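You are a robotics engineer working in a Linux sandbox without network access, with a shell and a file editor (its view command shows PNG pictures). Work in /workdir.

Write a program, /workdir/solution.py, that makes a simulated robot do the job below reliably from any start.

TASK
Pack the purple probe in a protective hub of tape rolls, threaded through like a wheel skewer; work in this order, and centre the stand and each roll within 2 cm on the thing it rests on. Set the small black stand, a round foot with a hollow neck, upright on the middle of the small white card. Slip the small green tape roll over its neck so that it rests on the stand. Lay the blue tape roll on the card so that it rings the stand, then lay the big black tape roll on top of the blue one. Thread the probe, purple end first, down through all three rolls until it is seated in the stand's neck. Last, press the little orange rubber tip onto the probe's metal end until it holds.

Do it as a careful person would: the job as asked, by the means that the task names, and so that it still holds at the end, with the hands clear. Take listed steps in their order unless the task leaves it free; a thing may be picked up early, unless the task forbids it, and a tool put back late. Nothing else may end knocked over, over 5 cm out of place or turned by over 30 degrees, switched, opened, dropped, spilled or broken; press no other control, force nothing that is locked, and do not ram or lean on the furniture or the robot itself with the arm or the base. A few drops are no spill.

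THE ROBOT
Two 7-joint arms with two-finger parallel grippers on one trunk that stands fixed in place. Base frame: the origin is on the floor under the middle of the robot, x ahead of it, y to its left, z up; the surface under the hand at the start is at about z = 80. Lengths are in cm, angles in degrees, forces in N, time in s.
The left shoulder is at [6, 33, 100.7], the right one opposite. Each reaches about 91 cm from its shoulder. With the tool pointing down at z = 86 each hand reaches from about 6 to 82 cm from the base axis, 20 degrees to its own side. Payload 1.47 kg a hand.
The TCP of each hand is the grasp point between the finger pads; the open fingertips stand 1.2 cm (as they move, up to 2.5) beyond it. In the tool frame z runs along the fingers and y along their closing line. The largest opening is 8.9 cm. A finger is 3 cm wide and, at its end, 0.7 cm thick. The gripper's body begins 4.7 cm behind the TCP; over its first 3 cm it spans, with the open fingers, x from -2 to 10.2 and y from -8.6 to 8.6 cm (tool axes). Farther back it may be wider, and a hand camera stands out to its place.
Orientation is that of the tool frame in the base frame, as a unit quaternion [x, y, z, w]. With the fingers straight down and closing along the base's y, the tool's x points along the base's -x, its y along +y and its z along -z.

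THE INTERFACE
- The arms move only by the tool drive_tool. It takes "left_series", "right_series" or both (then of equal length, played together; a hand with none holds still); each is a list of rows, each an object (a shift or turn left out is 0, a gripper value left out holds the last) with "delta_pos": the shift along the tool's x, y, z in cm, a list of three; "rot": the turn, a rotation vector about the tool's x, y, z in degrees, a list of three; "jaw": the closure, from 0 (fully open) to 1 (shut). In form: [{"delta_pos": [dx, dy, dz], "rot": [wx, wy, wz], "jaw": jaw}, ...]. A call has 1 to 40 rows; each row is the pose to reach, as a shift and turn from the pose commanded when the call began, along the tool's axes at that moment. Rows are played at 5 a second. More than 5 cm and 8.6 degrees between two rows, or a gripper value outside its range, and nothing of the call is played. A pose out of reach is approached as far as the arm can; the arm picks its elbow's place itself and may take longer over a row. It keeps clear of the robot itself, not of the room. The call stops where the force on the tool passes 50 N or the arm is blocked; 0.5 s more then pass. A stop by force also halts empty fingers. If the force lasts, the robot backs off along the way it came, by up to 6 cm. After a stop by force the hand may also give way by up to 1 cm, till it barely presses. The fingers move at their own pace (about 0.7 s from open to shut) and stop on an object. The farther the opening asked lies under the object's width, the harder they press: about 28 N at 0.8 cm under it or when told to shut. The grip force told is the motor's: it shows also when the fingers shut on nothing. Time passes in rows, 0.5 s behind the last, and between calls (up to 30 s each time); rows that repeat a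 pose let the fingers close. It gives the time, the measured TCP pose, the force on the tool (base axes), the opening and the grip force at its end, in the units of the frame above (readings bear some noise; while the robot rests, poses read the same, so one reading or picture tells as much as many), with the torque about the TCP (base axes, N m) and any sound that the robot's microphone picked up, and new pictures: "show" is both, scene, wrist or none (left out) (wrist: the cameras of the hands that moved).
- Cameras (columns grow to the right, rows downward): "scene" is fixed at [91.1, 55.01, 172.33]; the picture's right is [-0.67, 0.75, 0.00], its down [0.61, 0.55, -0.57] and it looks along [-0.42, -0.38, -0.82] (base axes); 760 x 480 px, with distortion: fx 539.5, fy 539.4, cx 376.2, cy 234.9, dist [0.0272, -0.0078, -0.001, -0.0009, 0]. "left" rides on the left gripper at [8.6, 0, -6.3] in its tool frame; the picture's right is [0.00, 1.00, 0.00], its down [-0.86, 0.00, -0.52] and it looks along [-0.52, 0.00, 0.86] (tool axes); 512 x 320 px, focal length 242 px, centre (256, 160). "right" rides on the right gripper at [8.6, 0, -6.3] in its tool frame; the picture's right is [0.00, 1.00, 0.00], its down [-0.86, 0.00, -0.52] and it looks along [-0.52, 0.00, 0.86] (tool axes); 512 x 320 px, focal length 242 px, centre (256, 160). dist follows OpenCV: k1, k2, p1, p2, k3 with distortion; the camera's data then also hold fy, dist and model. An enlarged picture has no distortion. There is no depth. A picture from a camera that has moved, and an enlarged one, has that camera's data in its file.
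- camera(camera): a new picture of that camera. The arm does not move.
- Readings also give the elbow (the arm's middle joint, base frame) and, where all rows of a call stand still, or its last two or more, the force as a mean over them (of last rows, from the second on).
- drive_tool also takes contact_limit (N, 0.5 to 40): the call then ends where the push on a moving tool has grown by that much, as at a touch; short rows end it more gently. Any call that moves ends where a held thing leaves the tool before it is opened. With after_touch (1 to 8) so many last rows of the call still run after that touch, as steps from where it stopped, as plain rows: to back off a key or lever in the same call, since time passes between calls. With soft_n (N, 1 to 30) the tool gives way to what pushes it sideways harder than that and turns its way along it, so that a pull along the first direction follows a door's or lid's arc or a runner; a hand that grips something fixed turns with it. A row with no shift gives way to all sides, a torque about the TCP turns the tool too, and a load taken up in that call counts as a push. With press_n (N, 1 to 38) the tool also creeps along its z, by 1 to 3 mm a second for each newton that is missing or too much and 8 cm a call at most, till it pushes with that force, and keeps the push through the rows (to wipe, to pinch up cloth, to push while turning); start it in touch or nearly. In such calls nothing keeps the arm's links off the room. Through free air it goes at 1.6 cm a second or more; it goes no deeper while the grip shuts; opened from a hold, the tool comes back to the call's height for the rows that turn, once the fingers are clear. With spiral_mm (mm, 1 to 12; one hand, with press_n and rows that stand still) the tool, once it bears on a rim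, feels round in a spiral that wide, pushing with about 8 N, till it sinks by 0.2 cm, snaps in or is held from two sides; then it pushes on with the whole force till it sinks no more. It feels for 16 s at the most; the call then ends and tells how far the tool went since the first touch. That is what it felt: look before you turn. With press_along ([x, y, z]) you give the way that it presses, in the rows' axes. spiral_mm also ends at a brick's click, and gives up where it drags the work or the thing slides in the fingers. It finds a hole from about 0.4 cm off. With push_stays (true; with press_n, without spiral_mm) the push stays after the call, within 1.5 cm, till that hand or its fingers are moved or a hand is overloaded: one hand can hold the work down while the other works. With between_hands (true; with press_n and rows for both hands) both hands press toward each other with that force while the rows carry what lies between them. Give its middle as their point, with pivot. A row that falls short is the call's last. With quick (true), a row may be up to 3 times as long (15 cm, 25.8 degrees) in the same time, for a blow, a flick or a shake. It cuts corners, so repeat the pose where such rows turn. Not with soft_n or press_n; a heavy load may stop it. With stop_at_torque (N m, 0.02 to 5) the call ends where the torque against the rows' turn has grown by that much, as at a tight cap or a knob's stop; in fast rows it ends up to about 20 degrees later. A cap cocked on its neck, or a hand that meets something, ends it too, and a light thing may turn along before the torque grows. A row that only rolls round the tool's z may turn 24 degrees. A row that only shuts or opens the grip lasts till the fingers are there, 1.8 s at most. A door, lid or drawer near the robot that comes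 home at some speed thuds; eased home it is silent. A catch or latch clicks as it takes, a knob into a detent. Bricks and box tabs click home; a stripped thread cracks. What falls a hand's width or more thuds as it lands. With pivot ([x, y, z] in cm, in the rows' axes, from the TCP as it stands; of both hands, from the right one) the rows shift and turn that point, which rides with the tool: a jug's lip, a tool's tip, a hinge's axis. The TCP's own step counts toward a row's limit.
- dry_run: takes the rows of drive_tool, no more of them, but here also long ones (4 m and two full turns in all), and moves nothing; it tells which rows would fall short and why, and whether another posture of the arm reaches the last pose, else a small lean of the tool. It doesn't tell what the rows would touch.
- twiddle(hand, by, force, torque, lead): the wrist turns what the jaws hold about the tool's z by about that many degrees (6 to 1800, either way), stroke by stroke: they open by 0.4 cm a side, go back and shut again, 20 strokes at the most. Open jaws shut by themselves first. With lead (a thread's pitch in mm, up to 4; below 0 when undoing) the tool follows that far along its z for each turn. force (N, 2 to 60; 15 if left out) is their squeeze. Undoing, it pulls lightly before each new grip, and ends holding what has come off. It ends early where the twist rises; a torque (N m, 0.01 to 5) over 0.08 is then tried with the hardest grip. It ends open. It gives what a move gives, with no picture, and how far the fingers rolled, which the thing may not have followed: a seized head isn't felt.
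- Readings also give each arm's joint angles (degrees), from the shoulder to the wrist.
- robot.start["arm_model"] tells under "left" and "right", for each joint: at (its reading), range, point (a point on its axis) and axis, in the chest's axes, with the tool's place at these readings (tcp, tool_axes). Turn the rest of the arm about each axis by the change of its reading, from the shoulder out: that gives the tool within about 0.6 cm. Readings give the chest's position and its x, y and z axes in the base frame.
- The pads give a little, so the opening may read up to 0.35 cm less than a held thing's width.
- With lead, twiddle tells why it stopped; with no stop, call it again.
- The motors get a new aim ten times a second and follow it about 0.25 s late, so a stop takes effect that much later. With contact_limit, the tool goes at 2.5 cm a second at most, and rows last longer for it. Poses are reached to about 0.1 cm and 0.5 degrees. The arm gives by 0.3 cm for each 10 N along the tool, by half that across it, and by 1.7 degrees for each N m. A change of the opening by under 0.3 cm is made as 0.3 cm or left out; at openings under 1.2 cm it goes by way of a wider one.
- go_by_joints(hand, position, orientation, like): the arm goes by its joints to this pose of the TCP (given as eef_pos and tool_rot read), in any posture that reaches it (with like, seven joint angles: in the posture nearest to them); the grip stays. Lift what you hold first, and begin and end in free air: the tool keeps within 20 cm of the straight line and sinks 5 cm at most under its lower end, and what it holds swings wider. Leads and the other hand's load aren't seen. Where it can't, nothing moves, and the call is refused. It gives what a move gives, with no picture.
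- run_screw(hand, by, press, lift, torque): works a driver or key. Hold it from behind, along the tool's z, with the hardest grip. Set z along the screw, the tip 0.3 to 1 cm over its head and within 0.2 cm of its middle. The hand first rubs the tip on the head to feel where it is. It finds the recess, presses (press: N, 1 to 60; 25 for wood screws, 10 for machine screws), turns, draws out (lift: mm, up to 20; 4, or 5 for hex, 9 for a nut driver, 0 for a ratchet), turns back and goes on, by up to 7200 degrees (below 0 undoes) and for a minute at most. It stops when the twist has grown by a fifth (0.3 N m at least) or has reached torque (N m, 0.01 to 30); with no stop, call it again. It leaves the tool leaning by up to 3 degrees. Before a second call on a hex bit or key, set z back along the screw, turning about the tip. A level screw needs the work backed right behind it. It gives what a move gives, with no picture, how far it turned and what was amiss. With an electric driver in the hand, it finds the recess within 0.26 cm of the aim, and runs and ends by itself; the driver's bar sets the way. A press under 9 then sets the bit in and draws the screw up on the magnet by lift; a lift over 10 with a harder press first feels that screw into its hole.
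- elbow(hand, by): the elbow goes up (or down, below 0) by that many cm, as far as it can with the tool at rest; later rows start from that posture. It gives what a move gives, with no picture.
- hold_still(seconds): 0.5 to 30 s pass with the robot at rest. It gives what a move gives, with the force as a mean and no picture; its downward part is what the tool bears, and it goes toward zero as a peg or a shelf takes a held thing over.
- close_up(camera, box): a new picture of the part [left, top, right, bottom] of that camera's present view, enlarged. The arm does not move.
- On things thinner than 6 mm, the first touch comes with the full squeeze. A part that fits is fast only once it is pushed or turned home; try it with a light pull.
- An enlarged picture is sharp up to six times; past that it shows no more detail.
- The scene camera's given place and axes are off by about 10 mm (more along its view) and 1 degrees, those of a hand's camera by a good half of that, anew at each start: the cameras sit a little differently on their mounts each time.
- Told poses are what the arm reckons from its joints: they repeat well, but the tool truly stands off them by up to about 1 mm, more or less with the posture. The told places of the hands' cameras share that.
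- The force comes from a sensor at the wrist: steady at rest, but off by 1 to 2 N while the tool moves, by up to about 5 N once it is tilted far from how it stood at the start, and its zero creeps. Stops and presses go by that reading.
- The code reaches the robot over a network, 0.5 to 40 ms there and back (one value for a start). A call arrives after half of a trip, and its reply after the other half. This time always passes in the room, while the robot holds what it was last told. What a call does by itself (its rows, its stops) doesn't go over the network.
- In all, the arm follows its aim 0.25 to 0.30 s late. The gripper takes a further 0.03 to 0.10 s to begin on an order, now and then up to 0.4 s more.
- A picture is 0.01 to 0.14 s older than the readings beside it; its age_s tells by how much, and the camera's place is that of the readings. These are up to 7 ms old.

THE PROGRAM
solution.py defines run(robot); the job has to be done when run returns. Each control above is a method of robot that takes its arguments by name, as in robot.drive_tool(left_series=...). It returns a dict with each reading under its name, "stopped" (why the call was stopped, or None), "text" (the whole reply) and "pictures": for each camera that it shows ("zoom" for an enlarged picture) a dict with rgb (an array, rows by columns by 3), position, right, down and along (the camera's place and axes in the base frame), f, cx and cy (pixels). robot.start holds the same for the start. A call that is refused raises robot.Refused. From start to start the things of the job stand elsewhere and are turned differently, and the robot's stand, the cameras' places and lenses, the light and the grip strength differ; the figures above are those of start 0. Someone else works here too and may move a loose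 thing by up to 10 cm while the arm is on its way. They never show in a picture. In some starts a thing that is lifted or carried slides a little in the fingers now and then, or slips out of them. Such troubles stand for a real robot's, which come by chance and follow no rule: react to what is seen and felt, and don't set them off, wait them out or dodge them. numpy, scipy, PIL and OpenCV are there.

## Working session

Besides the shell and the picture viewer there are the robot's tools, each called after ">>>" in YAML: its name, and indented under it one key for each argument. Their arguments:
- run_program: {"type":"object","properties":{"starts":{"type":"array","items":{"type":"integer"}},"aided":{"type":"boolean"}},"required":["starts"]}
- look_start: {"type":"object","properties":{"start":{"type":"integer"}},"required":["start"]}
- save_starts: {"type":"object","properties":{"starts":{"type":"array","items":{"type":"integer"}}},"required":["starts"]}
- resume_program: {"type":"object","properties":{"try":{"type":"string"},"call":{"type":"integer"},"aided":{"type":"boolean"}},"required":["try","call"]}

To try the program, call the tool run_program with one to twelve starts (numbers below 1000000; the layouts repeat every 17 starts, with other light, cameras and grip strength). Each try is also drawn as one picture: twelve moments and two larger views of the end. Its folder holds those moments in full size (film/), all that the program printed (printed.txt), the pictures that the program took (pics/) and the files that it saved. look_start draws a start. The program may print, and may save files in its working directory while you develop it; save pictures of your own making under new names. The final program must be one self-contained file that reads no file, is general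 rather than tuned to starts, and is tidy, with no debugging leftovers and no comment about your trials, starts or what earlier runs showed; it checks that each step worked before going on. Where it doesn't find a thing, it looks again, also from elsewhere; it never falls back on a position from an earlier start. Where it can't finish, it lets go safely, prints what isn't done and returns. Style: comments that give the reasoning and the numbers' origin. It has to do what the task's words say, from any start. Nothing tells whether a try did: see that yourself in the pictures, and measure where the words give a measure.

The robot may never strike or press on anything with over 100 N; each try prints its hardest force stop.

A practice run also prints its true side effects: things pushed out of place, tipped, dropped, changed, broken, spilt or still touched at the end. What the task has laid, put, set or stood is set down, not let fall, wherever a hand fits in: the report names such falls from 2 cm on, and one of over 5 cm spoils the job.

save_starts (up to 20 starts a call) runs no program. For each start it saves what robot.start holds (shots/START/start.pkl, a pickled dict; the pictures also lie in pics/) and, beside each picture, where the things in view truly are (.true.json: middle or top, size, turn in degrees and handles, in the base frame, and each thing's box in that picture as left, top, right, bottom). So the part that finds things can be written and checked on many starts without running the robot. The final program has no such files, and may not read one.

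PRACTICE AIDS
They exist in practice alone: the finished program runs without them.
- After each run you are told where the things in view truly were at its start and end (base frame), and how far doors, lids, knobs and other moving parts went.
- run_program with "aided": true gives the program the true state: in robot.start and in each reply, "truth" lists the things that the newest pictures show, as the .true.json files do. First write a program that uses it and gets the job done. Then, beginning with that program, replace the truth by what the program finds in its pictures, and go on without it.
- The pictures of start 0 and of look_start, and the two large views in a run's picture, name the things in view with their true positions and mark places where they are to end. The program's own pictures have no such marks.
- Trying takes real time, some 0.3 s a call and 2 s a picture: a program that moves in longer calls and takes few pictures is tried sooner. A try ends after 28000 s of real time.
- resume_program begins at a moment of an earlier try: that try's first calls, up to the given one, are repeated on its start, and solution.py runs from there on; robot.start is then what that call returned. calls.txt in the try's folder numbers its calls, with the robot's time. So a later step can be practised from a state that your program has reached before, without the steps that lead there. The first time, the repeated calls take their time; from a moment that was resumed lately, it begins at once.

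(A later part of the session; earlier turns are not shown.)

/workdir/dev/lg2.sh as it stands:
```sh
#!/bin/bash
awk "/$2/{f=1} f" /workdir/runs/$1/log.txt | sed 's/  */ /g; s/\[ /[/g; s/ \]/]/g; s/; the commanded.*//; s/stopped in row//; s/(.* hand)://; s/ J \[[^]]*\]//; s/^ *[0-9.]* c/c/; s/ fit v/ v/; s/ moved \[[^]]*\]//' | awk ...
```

```bash
cd /workdir; dev/lg2.sh 053_start189 "> pick rubber" 200 | cut -c1-220; ls runs/053_start189/pics | tail -40
```

```text
c154 > pick rubber tip 
c154 > plan_grasp rubber tip 
c154 grasp left [62.96 -2.01 82.8] -250.58945862308795 [-0. 0. -0.] 1.45 3.5 cpu 3.4
c155 mv r 8 [52.83 1.69 106.06] w 3.19 F [0.1 0.7 -0.4] 
c156 mv r 0 [29.99 -48.03 108.01] w 3.19 F [0.3 -0.1 -0.4] 
c157 mv l 27 [62.95 -2.03 91.26] w 2.77 F [0. 0.3 0.1] 
c158 mv l 2 [62.95 -2.02 91.25] w 3.47 F [0.1 0.2 0.2] 
c159 v63 confirm rubber tip q 1.00 [63.02 -2.02 81.08] tilt 0.0 
c159 v63 confirm rubber tip q 1.00 [63.03 -2.04 81.11] tilt 0.2 
c160 mv l 6 contact=5 [63.02 -2.01 85.45] w 3.47 F [0.1 0.1 0.2] 
c161 v64 confirm rubber tip q 1.00 [63.03 -2.02 81.08] tilt 0.0 
c161 v64 confirm rubber tip q 1.00 [63.04 -2.03 81.09] tilt 0.1 
c161 > grab left rubber tip 
c162 mv l 13 contact=5 [63.01 -2.04 82.87] w 3.47 F [0. 0. 0.2] 
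c163 mv l 2 [63. -2.04 82.87] w 1.57 F [-0.1 0.2 0.3] 
c164 mv l 5 [63.02 -2. 83.9] w 1.57 F [0.3 -0.1 -0.1] 
c164 -> True
c164 > press_on left 
c164 > plan_yaw left 
c164 -> 105
c165 mv l 16 [60.82 -0.59 91.04] w 0.0 F [0.6 0.2 -0.1]  6  the held thing left the tool
c166 mv l 2 [60.8 -0.61 91.03] w 3.47 F [0.3 0.2 0.1] 
c166 < press_on RAISED Setback('the rubber tip slipped out of the fingers')
c166 > search rubber tip
c167 mv l 9 [55.97 -0.53 106.01] w 3.47 F [0.2 0.1 0.] 
c168 mv l 0 [29.98 48.01 107.99] w 3.47 F [0.4 0.2 0.2] 
c169 mv r 0 [55.96 -0.63 108.12] w 3.19 F [0. 0.2 -0.3] 
c170 mv r 3 [56.61 -0.71 108.14] w 3.19 F [-0.1 -0.1 -0.5] 
c171 > examine rubber tip 
c172 mv r 6 [64.05 -5.83 106.05] w 3.19 F [-0.1 0.2 -0.5] 
c175 mv r 9 [53.72 -8.43 101.67] w 3.19 F [0. 0.3 -0.4] 
c178 mv r 9 [69.62 -15.24 104.48] w 3.19 F [-0.4 0.1 -0.9] 
c181 mv r 12 [59.81 6.91 101.2] w 3.19 F [0.2 0. -0.5] 
c183 v73 examine rubber tip q 0.99 [68.13 -5.71 80.66] tilt 87.5 
c183 v73 examine rubber tip q 1.00 [68.14 -5.71 80.67] tilt 87.5 
c183 v73 examine rubber tip q 1.00 [68.14 -5.71 80.67] tilt 87.4 
c183 v73 examine rubber tip q 0.77 [68.07 -5.74 80.81] tilt 123.4 
c183 agree 1.00
c183 agree 0.79
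c183 -> True
c183 > pick rubber tip 
c183 > plan_grasp rubber tip 
c183 grasp right [68.36 -5.81 83.05] -22.852985063556275 [-0. -25. -0.] 0.8 3.5 cpu 0.3
c184 mv r 31 [65.07 -4.35 90.61] w 3.19 F [0.4 0.1 -0.3] 
c185 mv r 2 [65.07 -4.35 90.61] w 3.47 F [0.2 0.1 -0.2] 
c186 v74 confirm rubber tip q 1.00 [68.08 -5.65 80.79] tilt 90.0 
c186 v74 confirm rubber tip q 1.00 [68.14 -5.67 80.74] tilt 89.6 
c187 mv r 7 contact=5 [67.49 -5.44 85.11] w 3.47 F [0.3 0.4 0.] 
c188 v75 confirm rubber tip q 1.00 [68.06 -5.63 80.78] tilt 90.0 
c188 v75 confirm rubber tip q 1.00 [68.16 -5.67 80.71] tilt 90.0 
c188 > grab right rubber tip 
c189 mv r 11 contact=5 [68.22 -5.77 83.04] w 3.47 F [0. 0. -0.2] 
c190 mv r 2 [68.27 -5.76 83.08] w 1.57 F [0.2 0. -0.5] 
c191 mv r 5 [68.25 -5.78 84.06] w 1.57 F [-0.1 0. -0.4] 
c191 -> True
c191 > press_on right 
c191 > plan_yaw right 
c191 -> 315
c192 mv r 27 [46.82 7.73 96.76] w 1.57 F [-0.3 0.7 0.1] 
c193 v76 look_in_hand rubber tip q 0.81 [45.18 9.25 96.92] tilt 3.2 
c194 v77 sight_probe probe q 0.78 [45.16 9.26 87.3] tilt 0.1 
c195 mv r 4 [46.83 7.72 95.13] w 1.57 F [0.2 0.5 -0.2] 
c196 mv r 3 [46.86 7.85 95.11] w 1.57 F [0.3 0.4 -0.5] 
c197 mv r 3 [46.77 7.79 95.12] w 1.57 F [-0.3 0. -0.4] 
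c198 mv r 23 contact=14 [46.8 7.86 94.7] w 1.57 F [-0.5 0. 1.3]  11  TOUCH
c199 v78 look_in_hand rubber tip q 0.93 [45.08 9.44 94.7] tilt 0.4 
c200 mv r 3 [46.77 7.8 95.1] w 1.57 F [-0.1 0.4 -0.6] 
c201 v79 sight_probe probe q 0.77 [45.19 9.27 87.3] tilt 0.0 
c201 v79 sight_probe probe q 0.79 [45.19 9.27 87.3] tilt 0.0 
c202 mv r 3 [46.96 7.7 95.19] w 1.57 F [-0.5 0.3 -0.3] 
c203 mv r 23 contact=14 [46.94 7.77 93.7] w 1.57 F [0.4 0.3 1.2]  18  TOUCH
c204 v80 look_in_hand rubber tip q 0.91 [45.24 9.36 93.7] tilt 1.4 
c205 mv r 14 contact=16 [46.91 7.8 93.67] w 1.51 F [0. 0.7 1.7]  8  TOUCH
c205 > tip_holds right
c206 v81 sight_probe probe q 0.76 [45.14 9.28 87.3] tilt 0.0 
c206 v81 sight_probe probe q 0.76 [45.15 9.28 87.3] tilt 0.0 
c207 mv r 5 [46.94 7.74 94.09] w 1.51 F [0.4 0.8 -1.1] 
c208 v82 sight_probe probe q 0.72 [45.1 9.33 87.3] tilt 0.1 
c208 v82 sight_probe probe q 0.73 [45.1 9.33 87.3] tilt 0.1 
c208 v82 sight_probe probe q 0.71 [45.17 9.26 87.72] tilt 0.1 
c209 mv r 5 contact=3.0 [46.94 7.73 93.67] w 1.51 F [-0.1 0.6 0.6]  4  TOUCH
c209 -> False
c210 mv r 16 contact=20 [46.94 7.85 93.62] w 1.51 F [-0.1 0.1 1.2]  10  TOUCH
c210 > tip_holds right
c211 v83 sight_probe probe q 0.81 [45.18 9.32 87.3] tilt 0.0 
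c211 v83 sight_probe probe q 0.80 [45.18 9.32 87.3] tilt 0.0 
c212 mv r 5 [47. 7.7 94.1] w 1.51 F [0.1 1. -1.] 
c213 v84 sight_probe probe q 0.75 [45.13 9.3 87.3] tilt 0.1 
c213 v84 sight_probe probe q 0.73 [45.21 9.21 87.77] tilt 0.1 
c214 mv r 6 contact=3.0 [46.9 7.82 93.65] w 1.51 F [-0.3 0.1 0.1]  5  TOUCH
c214 -> False
c215 mv r 19 contact=25 [47.01 8.12 93.43] w 1.57 F [-0.4 -0.7 -0.1]  13  TOUCH
c215 > tip_holds right
c216 v85 sight_probe probe q 0.88 [45.25 9.55 87.3] tilt 0.0 
c216 v85 sight_probe probe q 0.89 [45.25 9.55 87.3] tilt 0.0 
c217 mv r 5 [47.05 8.11 93.97] w 1.57 F [-0.4 -0.1 -0.8] 
c218 v86 sight_probe probe q 0.91 [45.23 9.65 87.3] tilt 0.1 
c218 v86 sight_probe probe q 0.90 [45.32 9.55 87.84] tilt 0.1 
c219 mv r 6 contact=3.0 [47.02 8.14 93.42] w 1.57 F [-0.4 -0.3 0.2]  5  TOUCH
c219 -> False
c219 > release right
c220 mv r 2 [47.01 8.14 93.42] w 3.16 F [-0.4 0.3 -0.4] 
c221 mv r 9 [52.75 2.29 97.05] w 3.16 F [-0.2 0. -0.1] 
c221 < press_on RAISED Stuck('the rubber tip sits on the probe but was not seen to hold')
c222 mv r 6 [52.83 2.24 106.03] w 3.16 F [-0.3 0.4 -0.2] 
c223 mv r 0 [30.03 -47.97 107.97] w 3.16 F [0.1 -0.3 -0.6] 
208_zoom.json
208_zoom.png
210_right.json
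210_right.png
211_zoom.json
211_zoom.png
213_right.json
213_right.png
214_zoom.json
214_zoom.png
216_right.json
216_right.png
217_zoom.json
217_zoom.png
221_zoom.json
221_zoom.png
223_zoom.json
223_zoom.png
228_zoom.json
228_zoom.png
229_zoom.json
229_zoom.png
235_zoom.json
235_zoom.png
237_zoom.json
237_zoom.png
240_zoom.json
240_zoom.png
242_zoom.json
242_zoom.png
244_zoom.json
244_zoom.png
247_zoom.json
247_zoom.png
250_zoom.json
250_zoom.png
253_zoom.json
253_zoom.png
255_zoom.json
255_zoom.png
```

```bash
cd /workdir; cat dev/sheet.py; python3 dev/sheet.py 053_start189 235,237,240,242,250,253; ls runs/053_start189/pics | tail -30 | grep png; cat dev/src/b_things.py
```

```text
import glob,cv2,numpy as np,sys
run=sys.argv[1]; ims=[]
for n in sys.argv[2].split(','):
    f=glob.glob(f'/workdir/runs/{run}/pics/{int(n):03d}_*.png')[0]
    im=cv2.resize(cv2.imread(f),(320,200),interpolation=cv2.INTER_AREA); cv2.putText(im,f.split('/')[-1],(3,14),0,0.45,(0,255,255),1); ims.append(im)
while len(ims)%5: ims.append(ims[0]*0)
cv2.imwrite('/workdir/pics/a.png',np.vstack([np.hstack(ims[i:i+5]) for i in range(0,len(ims),5)]))
216_right.png
217_zoom.png
221_zoom.png
223_zoom.png
228_zoom.png
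229_zoom.png
235_zoom.png
237_zoom.png
240_zoom.png
242_zoom.png
244_zoom.png
247_zoom.png
250_zoom.png
253_zoom.png
255_zoom.png
# ---------------------------------------------------------------------------- the things

# What stands out at an outline, from white-balanced red, green and blue. The glossy purple barrel
# darkens toward its edges, so its shade is a ratio.
SHADES = {
    "light": lambda r, g, b: (r + g + b) / 3,
    "dark": lambda r, g, b: -(r + g + b) / 3,
    "white": lambda r, g, b: 2 * np.min([r, g, b], axis=0) - np.max([r, g, b], axis=0),
    "core": lambda r, g, b: r,
    "hole": lambda r, g, b: -r,
    "green": lambda r, g, b: g - (r + b) / 2,
    "blue": lambda r, g, b: b - r,
    "purple": lambda r, g, b: 50 * np.tanh(6 * (np.minimum(r, b) - g) / (r + g + b + 30)),
    "bare": lambda r, g, b: -SHADES["purple"](r, g, b),
    "orange": lambda r, g, b: r - b,
}

# Hues that mark a thing from afar, as ratios, so that they hold in any brightness.
HUES = {
    "purple": lambda r, g, b: np.minimum(r, b) > 1.25 * g + 4,
    "orange": lambda r, g, b: (r > 1.35 * g + 4) & (g > 1.25 * b),
    "green": lambda r, g, b: g > 1.15 * np.maximum(r, b) + 3,
    "blue": lambda r, g, b: (b > 1.5 * r + 4) & (g > r),
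    "cardboard": lambda r, g, b: (r > g) & (r < 1.35 * g) & (g > 1.15 * b + 3),
    "red": lambda r, g, b: (r > 2 * g + 10) & (g < 1.25 * b + 5),
}


BARREL = 9.2  # length of the probe's purple part


class Outline:
    """The convex hull of some points of a thing, as it appears in a picture.

    That shade is higher inside it; with the shade None it may be lighter or darker than what is
    around it. Below the height `root` it merges with the next part and shows no edge. An outline
    that is often faint has a `weight` under 1.
    """

    def __init__(self, points, shade, root=-1.0, weight=1.0):
        self.points, self.shade, self.root, self.weight = points, shade, root, weight


class Grip:
    """A way to take a thing: the pads meet it `height` up its axis and `offset` beside it, where it
    is `width` thick. The fingers come at it opened to `opening`, at one of the `tilts` from its axis.
    A `makeshift` grip only serves to move the thing out of a tight place."""

    def __init__(self, height, width, opening, offset=0.0, tilts=(0,), makeshift=False):
        self.height, self.width, self.opening = height, width, opening
        self.offset, self.tilts, self.makeshift = offset, tilts, makeshift


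class Thing:
    """A thing's shape, and where it is.

    It is picked out from afar by its `hue` or by its `rings`, circles on its top, each of which is
    (radius, shade, weight).
    """

    def __init__(self, name, solid, outlines, rings=(), hue=None, grips=()):
        self.name, self.solid, self.outlines = name, solid, outlines
        self.rings, self.hue, self.grips = rings, hue, grips
        self.points = np.vstack([outline.points for outline in outlines])
        self.height = self.points[:, 2].max()
        self.radius = norm(self.points[:, :2]).max()
        self.skin = turned([(h, r) for h0, h1, _, r in solid.tubes
                            for h in np.linspace(h0, h1, int(h1 - h0) + 2)], 20) if solid.tubes else None
        self.pose = None  # None while its place is not known
        self.last_place = None

    def middle(self, pose=None):
        return (pose or self.pose).along(self.height / 2)

    def top(self):
        return self.pose.along(self.height)

    def about(self, middle, axis):
        return Pose(middle - self.height / 2 * axis, swing(UP, axis))

    def lose(self, pose=None):
        """Give up its pose, but keep where to begin the search."""
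        if pose or self.pose:
            self.last_place, self.pose = self.middle(pose), None


class Roll(Thing):
    """A roll of tape on a cardboard core 0.31 cm thick; `shade` is the tape's, or None for black."""

    def __init__(self, name, height, bore, radius, shade, *grips):
        core = bore + 0.31
        outlines = [Outline(turned([(height, bore)]), "hole"), Outline(turned([(height, core)]), "core"),
                    Outline(turned([(0, radius), (height, radius)]), shade)]
        # Only the want of blue outside its core tells the black roll from the blue one.
        tape = [(radius, shade, 1), (core, shade, -1)] if shade else [(core, "blue", 1)]
        super().__init__(name, Solid(tubes=[(0, height, bore, radius)]), outlines,
                         [(bore, "hole", 1), (core, "core", 1)] + tape, shade or "cardboard", grips)


def make_things():
    """The sizes were measured on the parts; the card is a 5 x 3 inch index card."""
    corners = np.array([[x, y, 0.1] for x in (-6.36, 6.36) for y in (-3.82, 3.82)])
    card = Thing("card", Solid(boxes=[[(-6.35, -3.81, 0), (6.35, 3.81, 0.1)]]), [Outline(corners, "light")])
    # The stand may be near the turntable or at arm's length, so the hand may lean in to it.
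    stand = Thing("stand", Solid(tubes=[(0, 1.0, 0, 3.4), (1.0, 5.5, 1.0, 1.35)]),
                  [Outline(turned([(5.5, 0.99)]), "dark"),
                   Outline(turned([(1.4, 1.34), (5.42, 1.34), (5.5, 1.26)]), None, root=1.5, weight=0.7),
                   Outline(turned([(0, 3.39), (1.03, 3.39)]), None, weight=0.5)],
                  [(1.0, "dark", 1)],
                  grips=[Grip(4.0, 2.7, 5.5, tilts=(0, -15, -25, -35)), Grip(4.0, 2.7, 5.5, tilts=(65,))])
    # A roll that has fallen may lean on the hub or stand on its rim, and is then taken aslant.
    aslant = dict(tilts=(20, -20, 45, -45), makeshift=True)
    # The second grip takes the green roll by what stands out over the blue one.
    green = Roll("green roll", 1.9, 1.72, 3.1, "green", Grip(1.65, 6.2, 8.9),
                 Grip(2.6, 6.2, 7.6, makeshift=True), Grip(1.9, 6.2, 8.9, **aslant))
    # The big rolls are wider than the hand opens and are taken by the wall. The blue one is held
    # by its upper 0.7 cm only, since the inner finger can go no lower than the green roll's top.
    blue = Roll("blue roll", 2.5, 3.79, 5.6, "blue",
                Grip(2.95, 2.05, 4.0, offset=4.55), Grip(2.6, 2.05, 4.0, offset=4.55, **aslant))
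    black = Roll("black roll", 4.8, 3.78, 5.75, None,
                 Grip(3.45, 2.2, 4.2, offset=4.6), Grip(4.4, 2.2, 4.2, offset=4.6, **aslant))
    # The probe is held high on its barrel, which keeps the fingers over the rolls once it is seated,
    # and nearly crosswise: at a tilt of 49 the camera would see it end on.
    probe = Thing("probe", Solid(tubes=[(0, BARREL, 0, 0.8), (BARREL, 11.8, 0, 0.5), (11.8, 12.8, 0, 0.4)]),
                  [Outline(turned([(0, 0.72), (0.08, 0.795), (BARREL - 0.15, 0.795), (BARREL, 0.65)]), "purple"),
                   Outline(turned([(BARREL, 0.5)]), "bare", weight=0.5),
                   Outline(turned([(BARREL, 0.5), (11.75, 0.5), (12.68, 0.4), (12.8, 0.28)]), None,
                           root=BARREL + 0.1, weight=0.4)],
                  hue="purple",
                  grips=[Grip(8.1, 1.6, 4.0, tilts=(72, 65))]
                  + [Grip(height, width, width + 2.2, tilts=(90, 57, 123, -57, -123), makeshift=True)
                     for height, width in ((7.5, 1.6), (11.0, 1.0), (2.5, 1.6))])
    dome = [(1.38 + 0.78 * np.sin(a), 0.1 + 0.7 * np.cos(a)) for a in np.linspace(0, np.pi / 2, 10)]
    tip = Thing("rubber tip", Solid(tubes=[(0, 1.6, 0, 0.8), (1.6, 2.15, 0, 0.3)]),
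                [Outline(turned([(0, 0.78), (0.09, 0.8)] + dome), "orange")], hue="orange",
                grips=[Grip(1.45, 1.55, 3.5, tilts=(0, -15, -25)), Grip(0.8, 1.55, 3.5, tilts=(65, 57)),
                       Grip(0.8, 1.55, 3.5, tilts=(90, -90, 115, -115, -65), makeshift=True)])
    return card, stand, green, blue, black, probe, tip


# What is built onto the bench, measured from the point of the bench top under the red stop knob:
# the knob, its control box, the turntable with its frame and test piece, the meter, the weights,
# the sample bars, and whatever stands farther back.
KNOB_HEIGHT = 8.6
FIXTURES = [
    (Solid(tubes=[(0, 9.6, 0, 2.2)],
           boxes=[[(-7.8, -3.4, 0), (9.2, 21.6, 6.0)], [(-3, 3, 0), (9.2, 21.6, 7.2)],
                  [(3.7, -35, 0), (20, -15, 1.5)], [(7.5, -31, 0), (18, -19, 17)],
                  [(-8.3, -69.5, 0), (7, -48.9, 6.0)], [(-5.5, -68, 0), (7, -50, 7.2)],
                  [(-8, -98, 0), (-2.5, -74.5, 7.5)], [(-7, 27.5, 0), (18, 62, 4.5)],
                  [(18, -120, 0), (60, 80, 40)]]), Pose()),
    (Solid(tubes=[(9.8, 12, 0, 11.2)]), Pose([11.1, -24.9, 0])),
]
BENCH_FRONT = 36  # how far the bench's front edge is before the knob
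FREE_SPOTS = np.array([(x, y, 0.0) for x in range(-31, -10, 3) for y in range(-78, 22, 3)])  # on its open part
```

```bash
cd /workdir; python3 - <<'E'
import cv2,numpy as np
r='runs/053_start189/pics/'
ims=[cv2.imread(r+f'{n}_zoom.png') for n in (235,240,242,250,253,255)]
print([i.shape for i in ims])
ims=[cv2.resize(i,(520,int(520*i.shape[0]/i.shape[1]))) for i in ims]
h=max(i.shape[0] for i in ims)
ims=[np.pad(i,((0,h-i.shape[0]),(0,0),(0,0))) for i in ims]
cv2.imwrite('pics/a.png',np.vstack([np.hstack(ims[:3]),np.hstack(ims[3:])]))
E
grep -n "close_up" runs/053_start189/calls.txt | tail -12; cat dev/src/c_vision.py
```

```text
[(320, 512, 3), (320, 512, 3), (320, 512, 3), (320, 512, 3), (320, 512, 3), (320, 512, 3)]
188:188 368.5 s close_up
193:193 380.6 s close_up
194:194 380.6 s close_up
199:199 387.5 s close_up
201:201 388.8 s close_up
204:204 394.4 s close_up
206:206 396.8 s close_up
208:208 398.7 s close_up
211:211 403.6 s close_up
213:213 405.5 s close_up
216:216 411.0 s close_up
218:218 413.0 s close_up
# ---------------------------------------------------------------------------- seeing


def white_balance(rgb):
    """Gains that make the picture's commonest hue, the grey of bench and floor, neutral."""
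    pixels = rgb.reshape(-1, 3).astype(np.float32)
    pixels = pixels[(pixels.min(1) > 25) & (pixels.max(1) < 200)]
    return 1 / np.median(pixels / pixels.mean(1, keepdims=True), axis=0)


class Camera:
    """A pinhole camera, whose frame has the picture's right, down and along as axes.

    `blockers` are the solids that may hide things from it, each with its pose.
    """

    def __init__(self, pose, picture, blockers=()):
        self.pose, self.blockers = pose, blockers
        self.focal = picture["f"]
        self.centre = np.array([picture["cx"], picture["cy"]]) - 0.5
        self.size = np.array(picture["rgb"].shape[1::-1])

    def project(self, points):
        local = self.pose.to_local(points)
        return self.centre + self.focal * local[..., :2] / np.maximum(local[..., 2:], 0.5)

    def scale(self, points):
        """Pixels per cm at these points."""
        return self.focal / np.maximum(self.pose.to_local(points)[..., 2], 0.5)

    def rays(self, pixels):
        flat = (pixels - self.centre) / self.focal
        return np.concatenate([flat, np.ones_like(flat[..., :1])], -1) @ self.pose.R.T

    def on_level(self, pixels, z):
        rays = self.rays(pixels)
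        return self.pose.p + rays * (z - self.pose.p[2]) / np.minimum(rays[..., 2:], -1e-3)

    def shows(self, points, thing, pose, alone=False):
        """Which of these points of a thing at that pose lie in the picture with nothing in front;
        `alone` leaves all other things out."""
        pixels = self.project(points)
        steps = np.geomspace(0.1, 0.8 * norm(self.pose.p - points[0]), 60)[:, None]
        sight = points[:, None] + unit(self.pose.p - points)[:, None] * steps
        shown = np.all((pixels > 3) & (pixels < self.size - 4), axis=-1)
        shown &= thing.solid.distance(pose.to_local(sight)).min(1) > -0.06
        for solid, place in self.blockers:
            if solid is not thing.solid and not alone:
                shown &= solid.distance(place.to_local(sight)).min(1) > 0.03
        return shown


def told_pose(picture):
    axes = np.column_stack([picture[name] for name in ("right", "down", "along")])
    return Pose(picture["position"], Rotation.from_matrix(axes).as_matrix())


class View(Camera):
    """A picture with its camera; `mount` is where the camera truly is, seen from its told pose."""

    def __init__(self, picture, gains, mount=Pose(), blockers=()):
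        self.told = told_pose(picture)
        super().__init__(self.told @ mount, picture, blockers)
        self.rgb = picture["rgb"].astype(np.float32) * gains
        self.shades = {}

    def shade(self, name):
        """That shade over the whole picture, and the grain of its slope."""
        if name not in self.shades:
            image = cv2.GaussianBlur(SHADES[name](*cv2.split(self.rgb)), (0, 0), 0.8)
            self.shades[name] = image, 0.15 + 1.5 * np.median(np.abs(np.diff(image)))
        return self.shades[name]


def sample(image, pixels):
    return cv2.remap(image, pixels.astype(np.float32), None, cv2.INTER_LINEAR,
                     borderMode=cv2.BORDER_REPLICATE)


def trace(view, points, count=72):
    """Places spread evenly round the hull of the points as seen, and its outward normals."""
    hull = points[cv2.convexHull(view.project(points).astype(np.float32), returnPoints=False)[:, 0]]
    hull = np.vstack([hull, hull[:1]])
    steps = np.diff(view.project(hull), axis=0)
    arc = np.r_[0, np.cumsum(norm(steps))]
    at = (np.arange(count) + 0.5) * arc[-1] / count
    side = np.clip(np.searchsorted(arc, at) - 1, 0, max(len(steps) - 1, 0))
    places = np.column_stack([np.interp(at, arc, coordinate) for coordinate in hull.T])
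    return places, unit(steps[side])[:, ::-1] * [1, -1]


def find_edges(thing, pose, view, reach):
    """Look up to `reach` to both sides of the thing's outlines for the steepest edge.

    Gives, for each place that is in view: the place, the normal of the plane through the camera
    and the edge, the pixels per cm there, how far the edge stands out of the grain (0 to 1), and
    the outline's weight.
    """
    found = []
    for outline in thing.outlines:
        places, normals = trace(view, pose.to_world(outline.points))
        shown = view.shows(places, thing, pose) & (pose.to_local(places)[:, 2] > outline.root)
        if not shown.any():
            continue
        places, normals = places[shown], normals[shown]
        image, grain = view.shade(outline.shade or "light")
        pixels, scale, tangents = view.project(places), view.scale(places), normals[:, ::-1] * [1, -1]
        step = np.maximum(reach * scale / 14, 0.25)
        offsets = np.arange(-15, 16) * step[:, None]
        lines = pixels[:, None] + offsets[..., None] * normals[:, None]
        profile = np.mean([sample(image, lines + k * tangents[:, None]) for k in (-1.5, 0, 1.5)], axis=0)
        fall = (profile[:, :-2] - profile[:, 2:]) / np.minimum(2 * step, 2)[:, None]
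        fall = np.maximum(fall, 0) if outline.shade else np.abs(fall)
        peak = np.argmax(fall * np.hanning(41)[6:-6], axis=1)[:, None]
        near = np.abs(np.arange(29) - peak) * step[:, None] <= np.maximum(step, 1.5)[:, None]
        height = np.take_along_axis(fall, peak, 1)
        crest = np.maximum(fall - 0.5 * height, 0) * near + 1e-9
        edge = pixels + normals * ((crest * offsets[:, 1:-1]).sum(1) / crest.sum(1))[:, None]
        planes = unit(np.cross(view.rays(edge), view.rays(edge + tangents)))
        clear = np.clip(height[:, 0] / grain / 2 - 0.75, 0, 1)
        found.append((places, planes, scale, clear, np.full(len(places), outline.weight)))
    return [np.concatenate(part) for part in zip(*found)] or [np.zeros((0, 3))] * 2 + [np.zeros(0)] * 3


def wrong_tape(roll, pose, views):
    """Whether another roll lies there; the two big ones have like cores, so edges don't part them.
    Blue less red is 0.2 to 0.4 of their sum on blue tape, and under 0.06 on the others."""
    places = pose.to_world(turned([(roll.height, roll.radius - 0.6), (roll.height / 2, roll.radius)], 24))
    r, _, b = np.vstack([sample(view.rgb, view.project(places)[None])[0, view.shows(places, roll, pose)]
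                         for view in views]).T
    return len(r) > 0 and (np.mean(b - r > 0.12 * (b + r + 10)) > 0.3) != (roll.hue == "blue")


def fit(thing, seed, views, slack, reach=0.6, axes=np.eye(3)):
    """Move the thing from the seed pose till its outlines lie on the edges in the views.

    `slack` tells how far the seed may be off: three shifts and three turns about `axes`. Gives the
    pose, and the share of the outline in view that has an edge on it.
    """
    basis = np.kron(np.eye(2), axes) * np.r_[slack[:3], np.radians(slack[3:])]
    pivot, change, pose = thing.middle(seed), np.zeros(6), seed
    for width in np.geomspace(reach, 0.1, 6):
        edges = [find_edges(thing, pose, view, width) for view in views]
        places, planes, scale, clear, weight = (np.concatenate(part) for part in zip(*edges))
        if len(places) < 15 * len(views):
            return seed, 0.0
        eyes = np.concatenate([np.tile(view.pose.p, (len(e[0]), 1)) for view, e in zip(views, edges)])
        misses = np.sum(planes * (places - eyes), axis=1)
        slopes = np.c_[planes, np.cross(places - thing.middle(pose), planes)] @ basis
        misses -= slopes @ change
        tolerance = np.maximum(0.3 * width, 0.8 / scale)
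        # Neighbouring places err together, so each counts as if it were 0.4 mm and a pixel off.
        trust = weight * clear / (0.04 ** 2 + 1 / scale ** 2)
        for _ in range(4):
            weights = trust / (1 + ((misses + slopes @ change) / tolerance) ** 2) ** 2
            change = -np.linalg.solve(slopes.T * weights @ slopes + np.eye(6), slopes.T * weights @ misses)
        motion = basis @ change
        turn = rot(np.degrees(motion[3:]))
        pose = Pose(pivot + motion[:3] + turn @ (seed.p - pivot), turn @ seed.R)
    on_edge = np.abs(misses + slopes @ change) < np.maximum(0.06, 1 / scale)
    if norm(change) > 4 or (isinstance(thing, Roll) and wrong_tape(thing, pose, views)):
        return seed, 0.0
    return pose, float(np.average(clear * on_edge, weights=weight))


def agreement(thing, pose, views):
    """The mean share over views from several places; the arm's errors shift each by some 0.1 cm."""
    return np.mean([fit(thing, pose, [view], [0.1, 0.1, 0.1, 0.3, 0.3, 0.3], 0.3)[1] for view in views])
```

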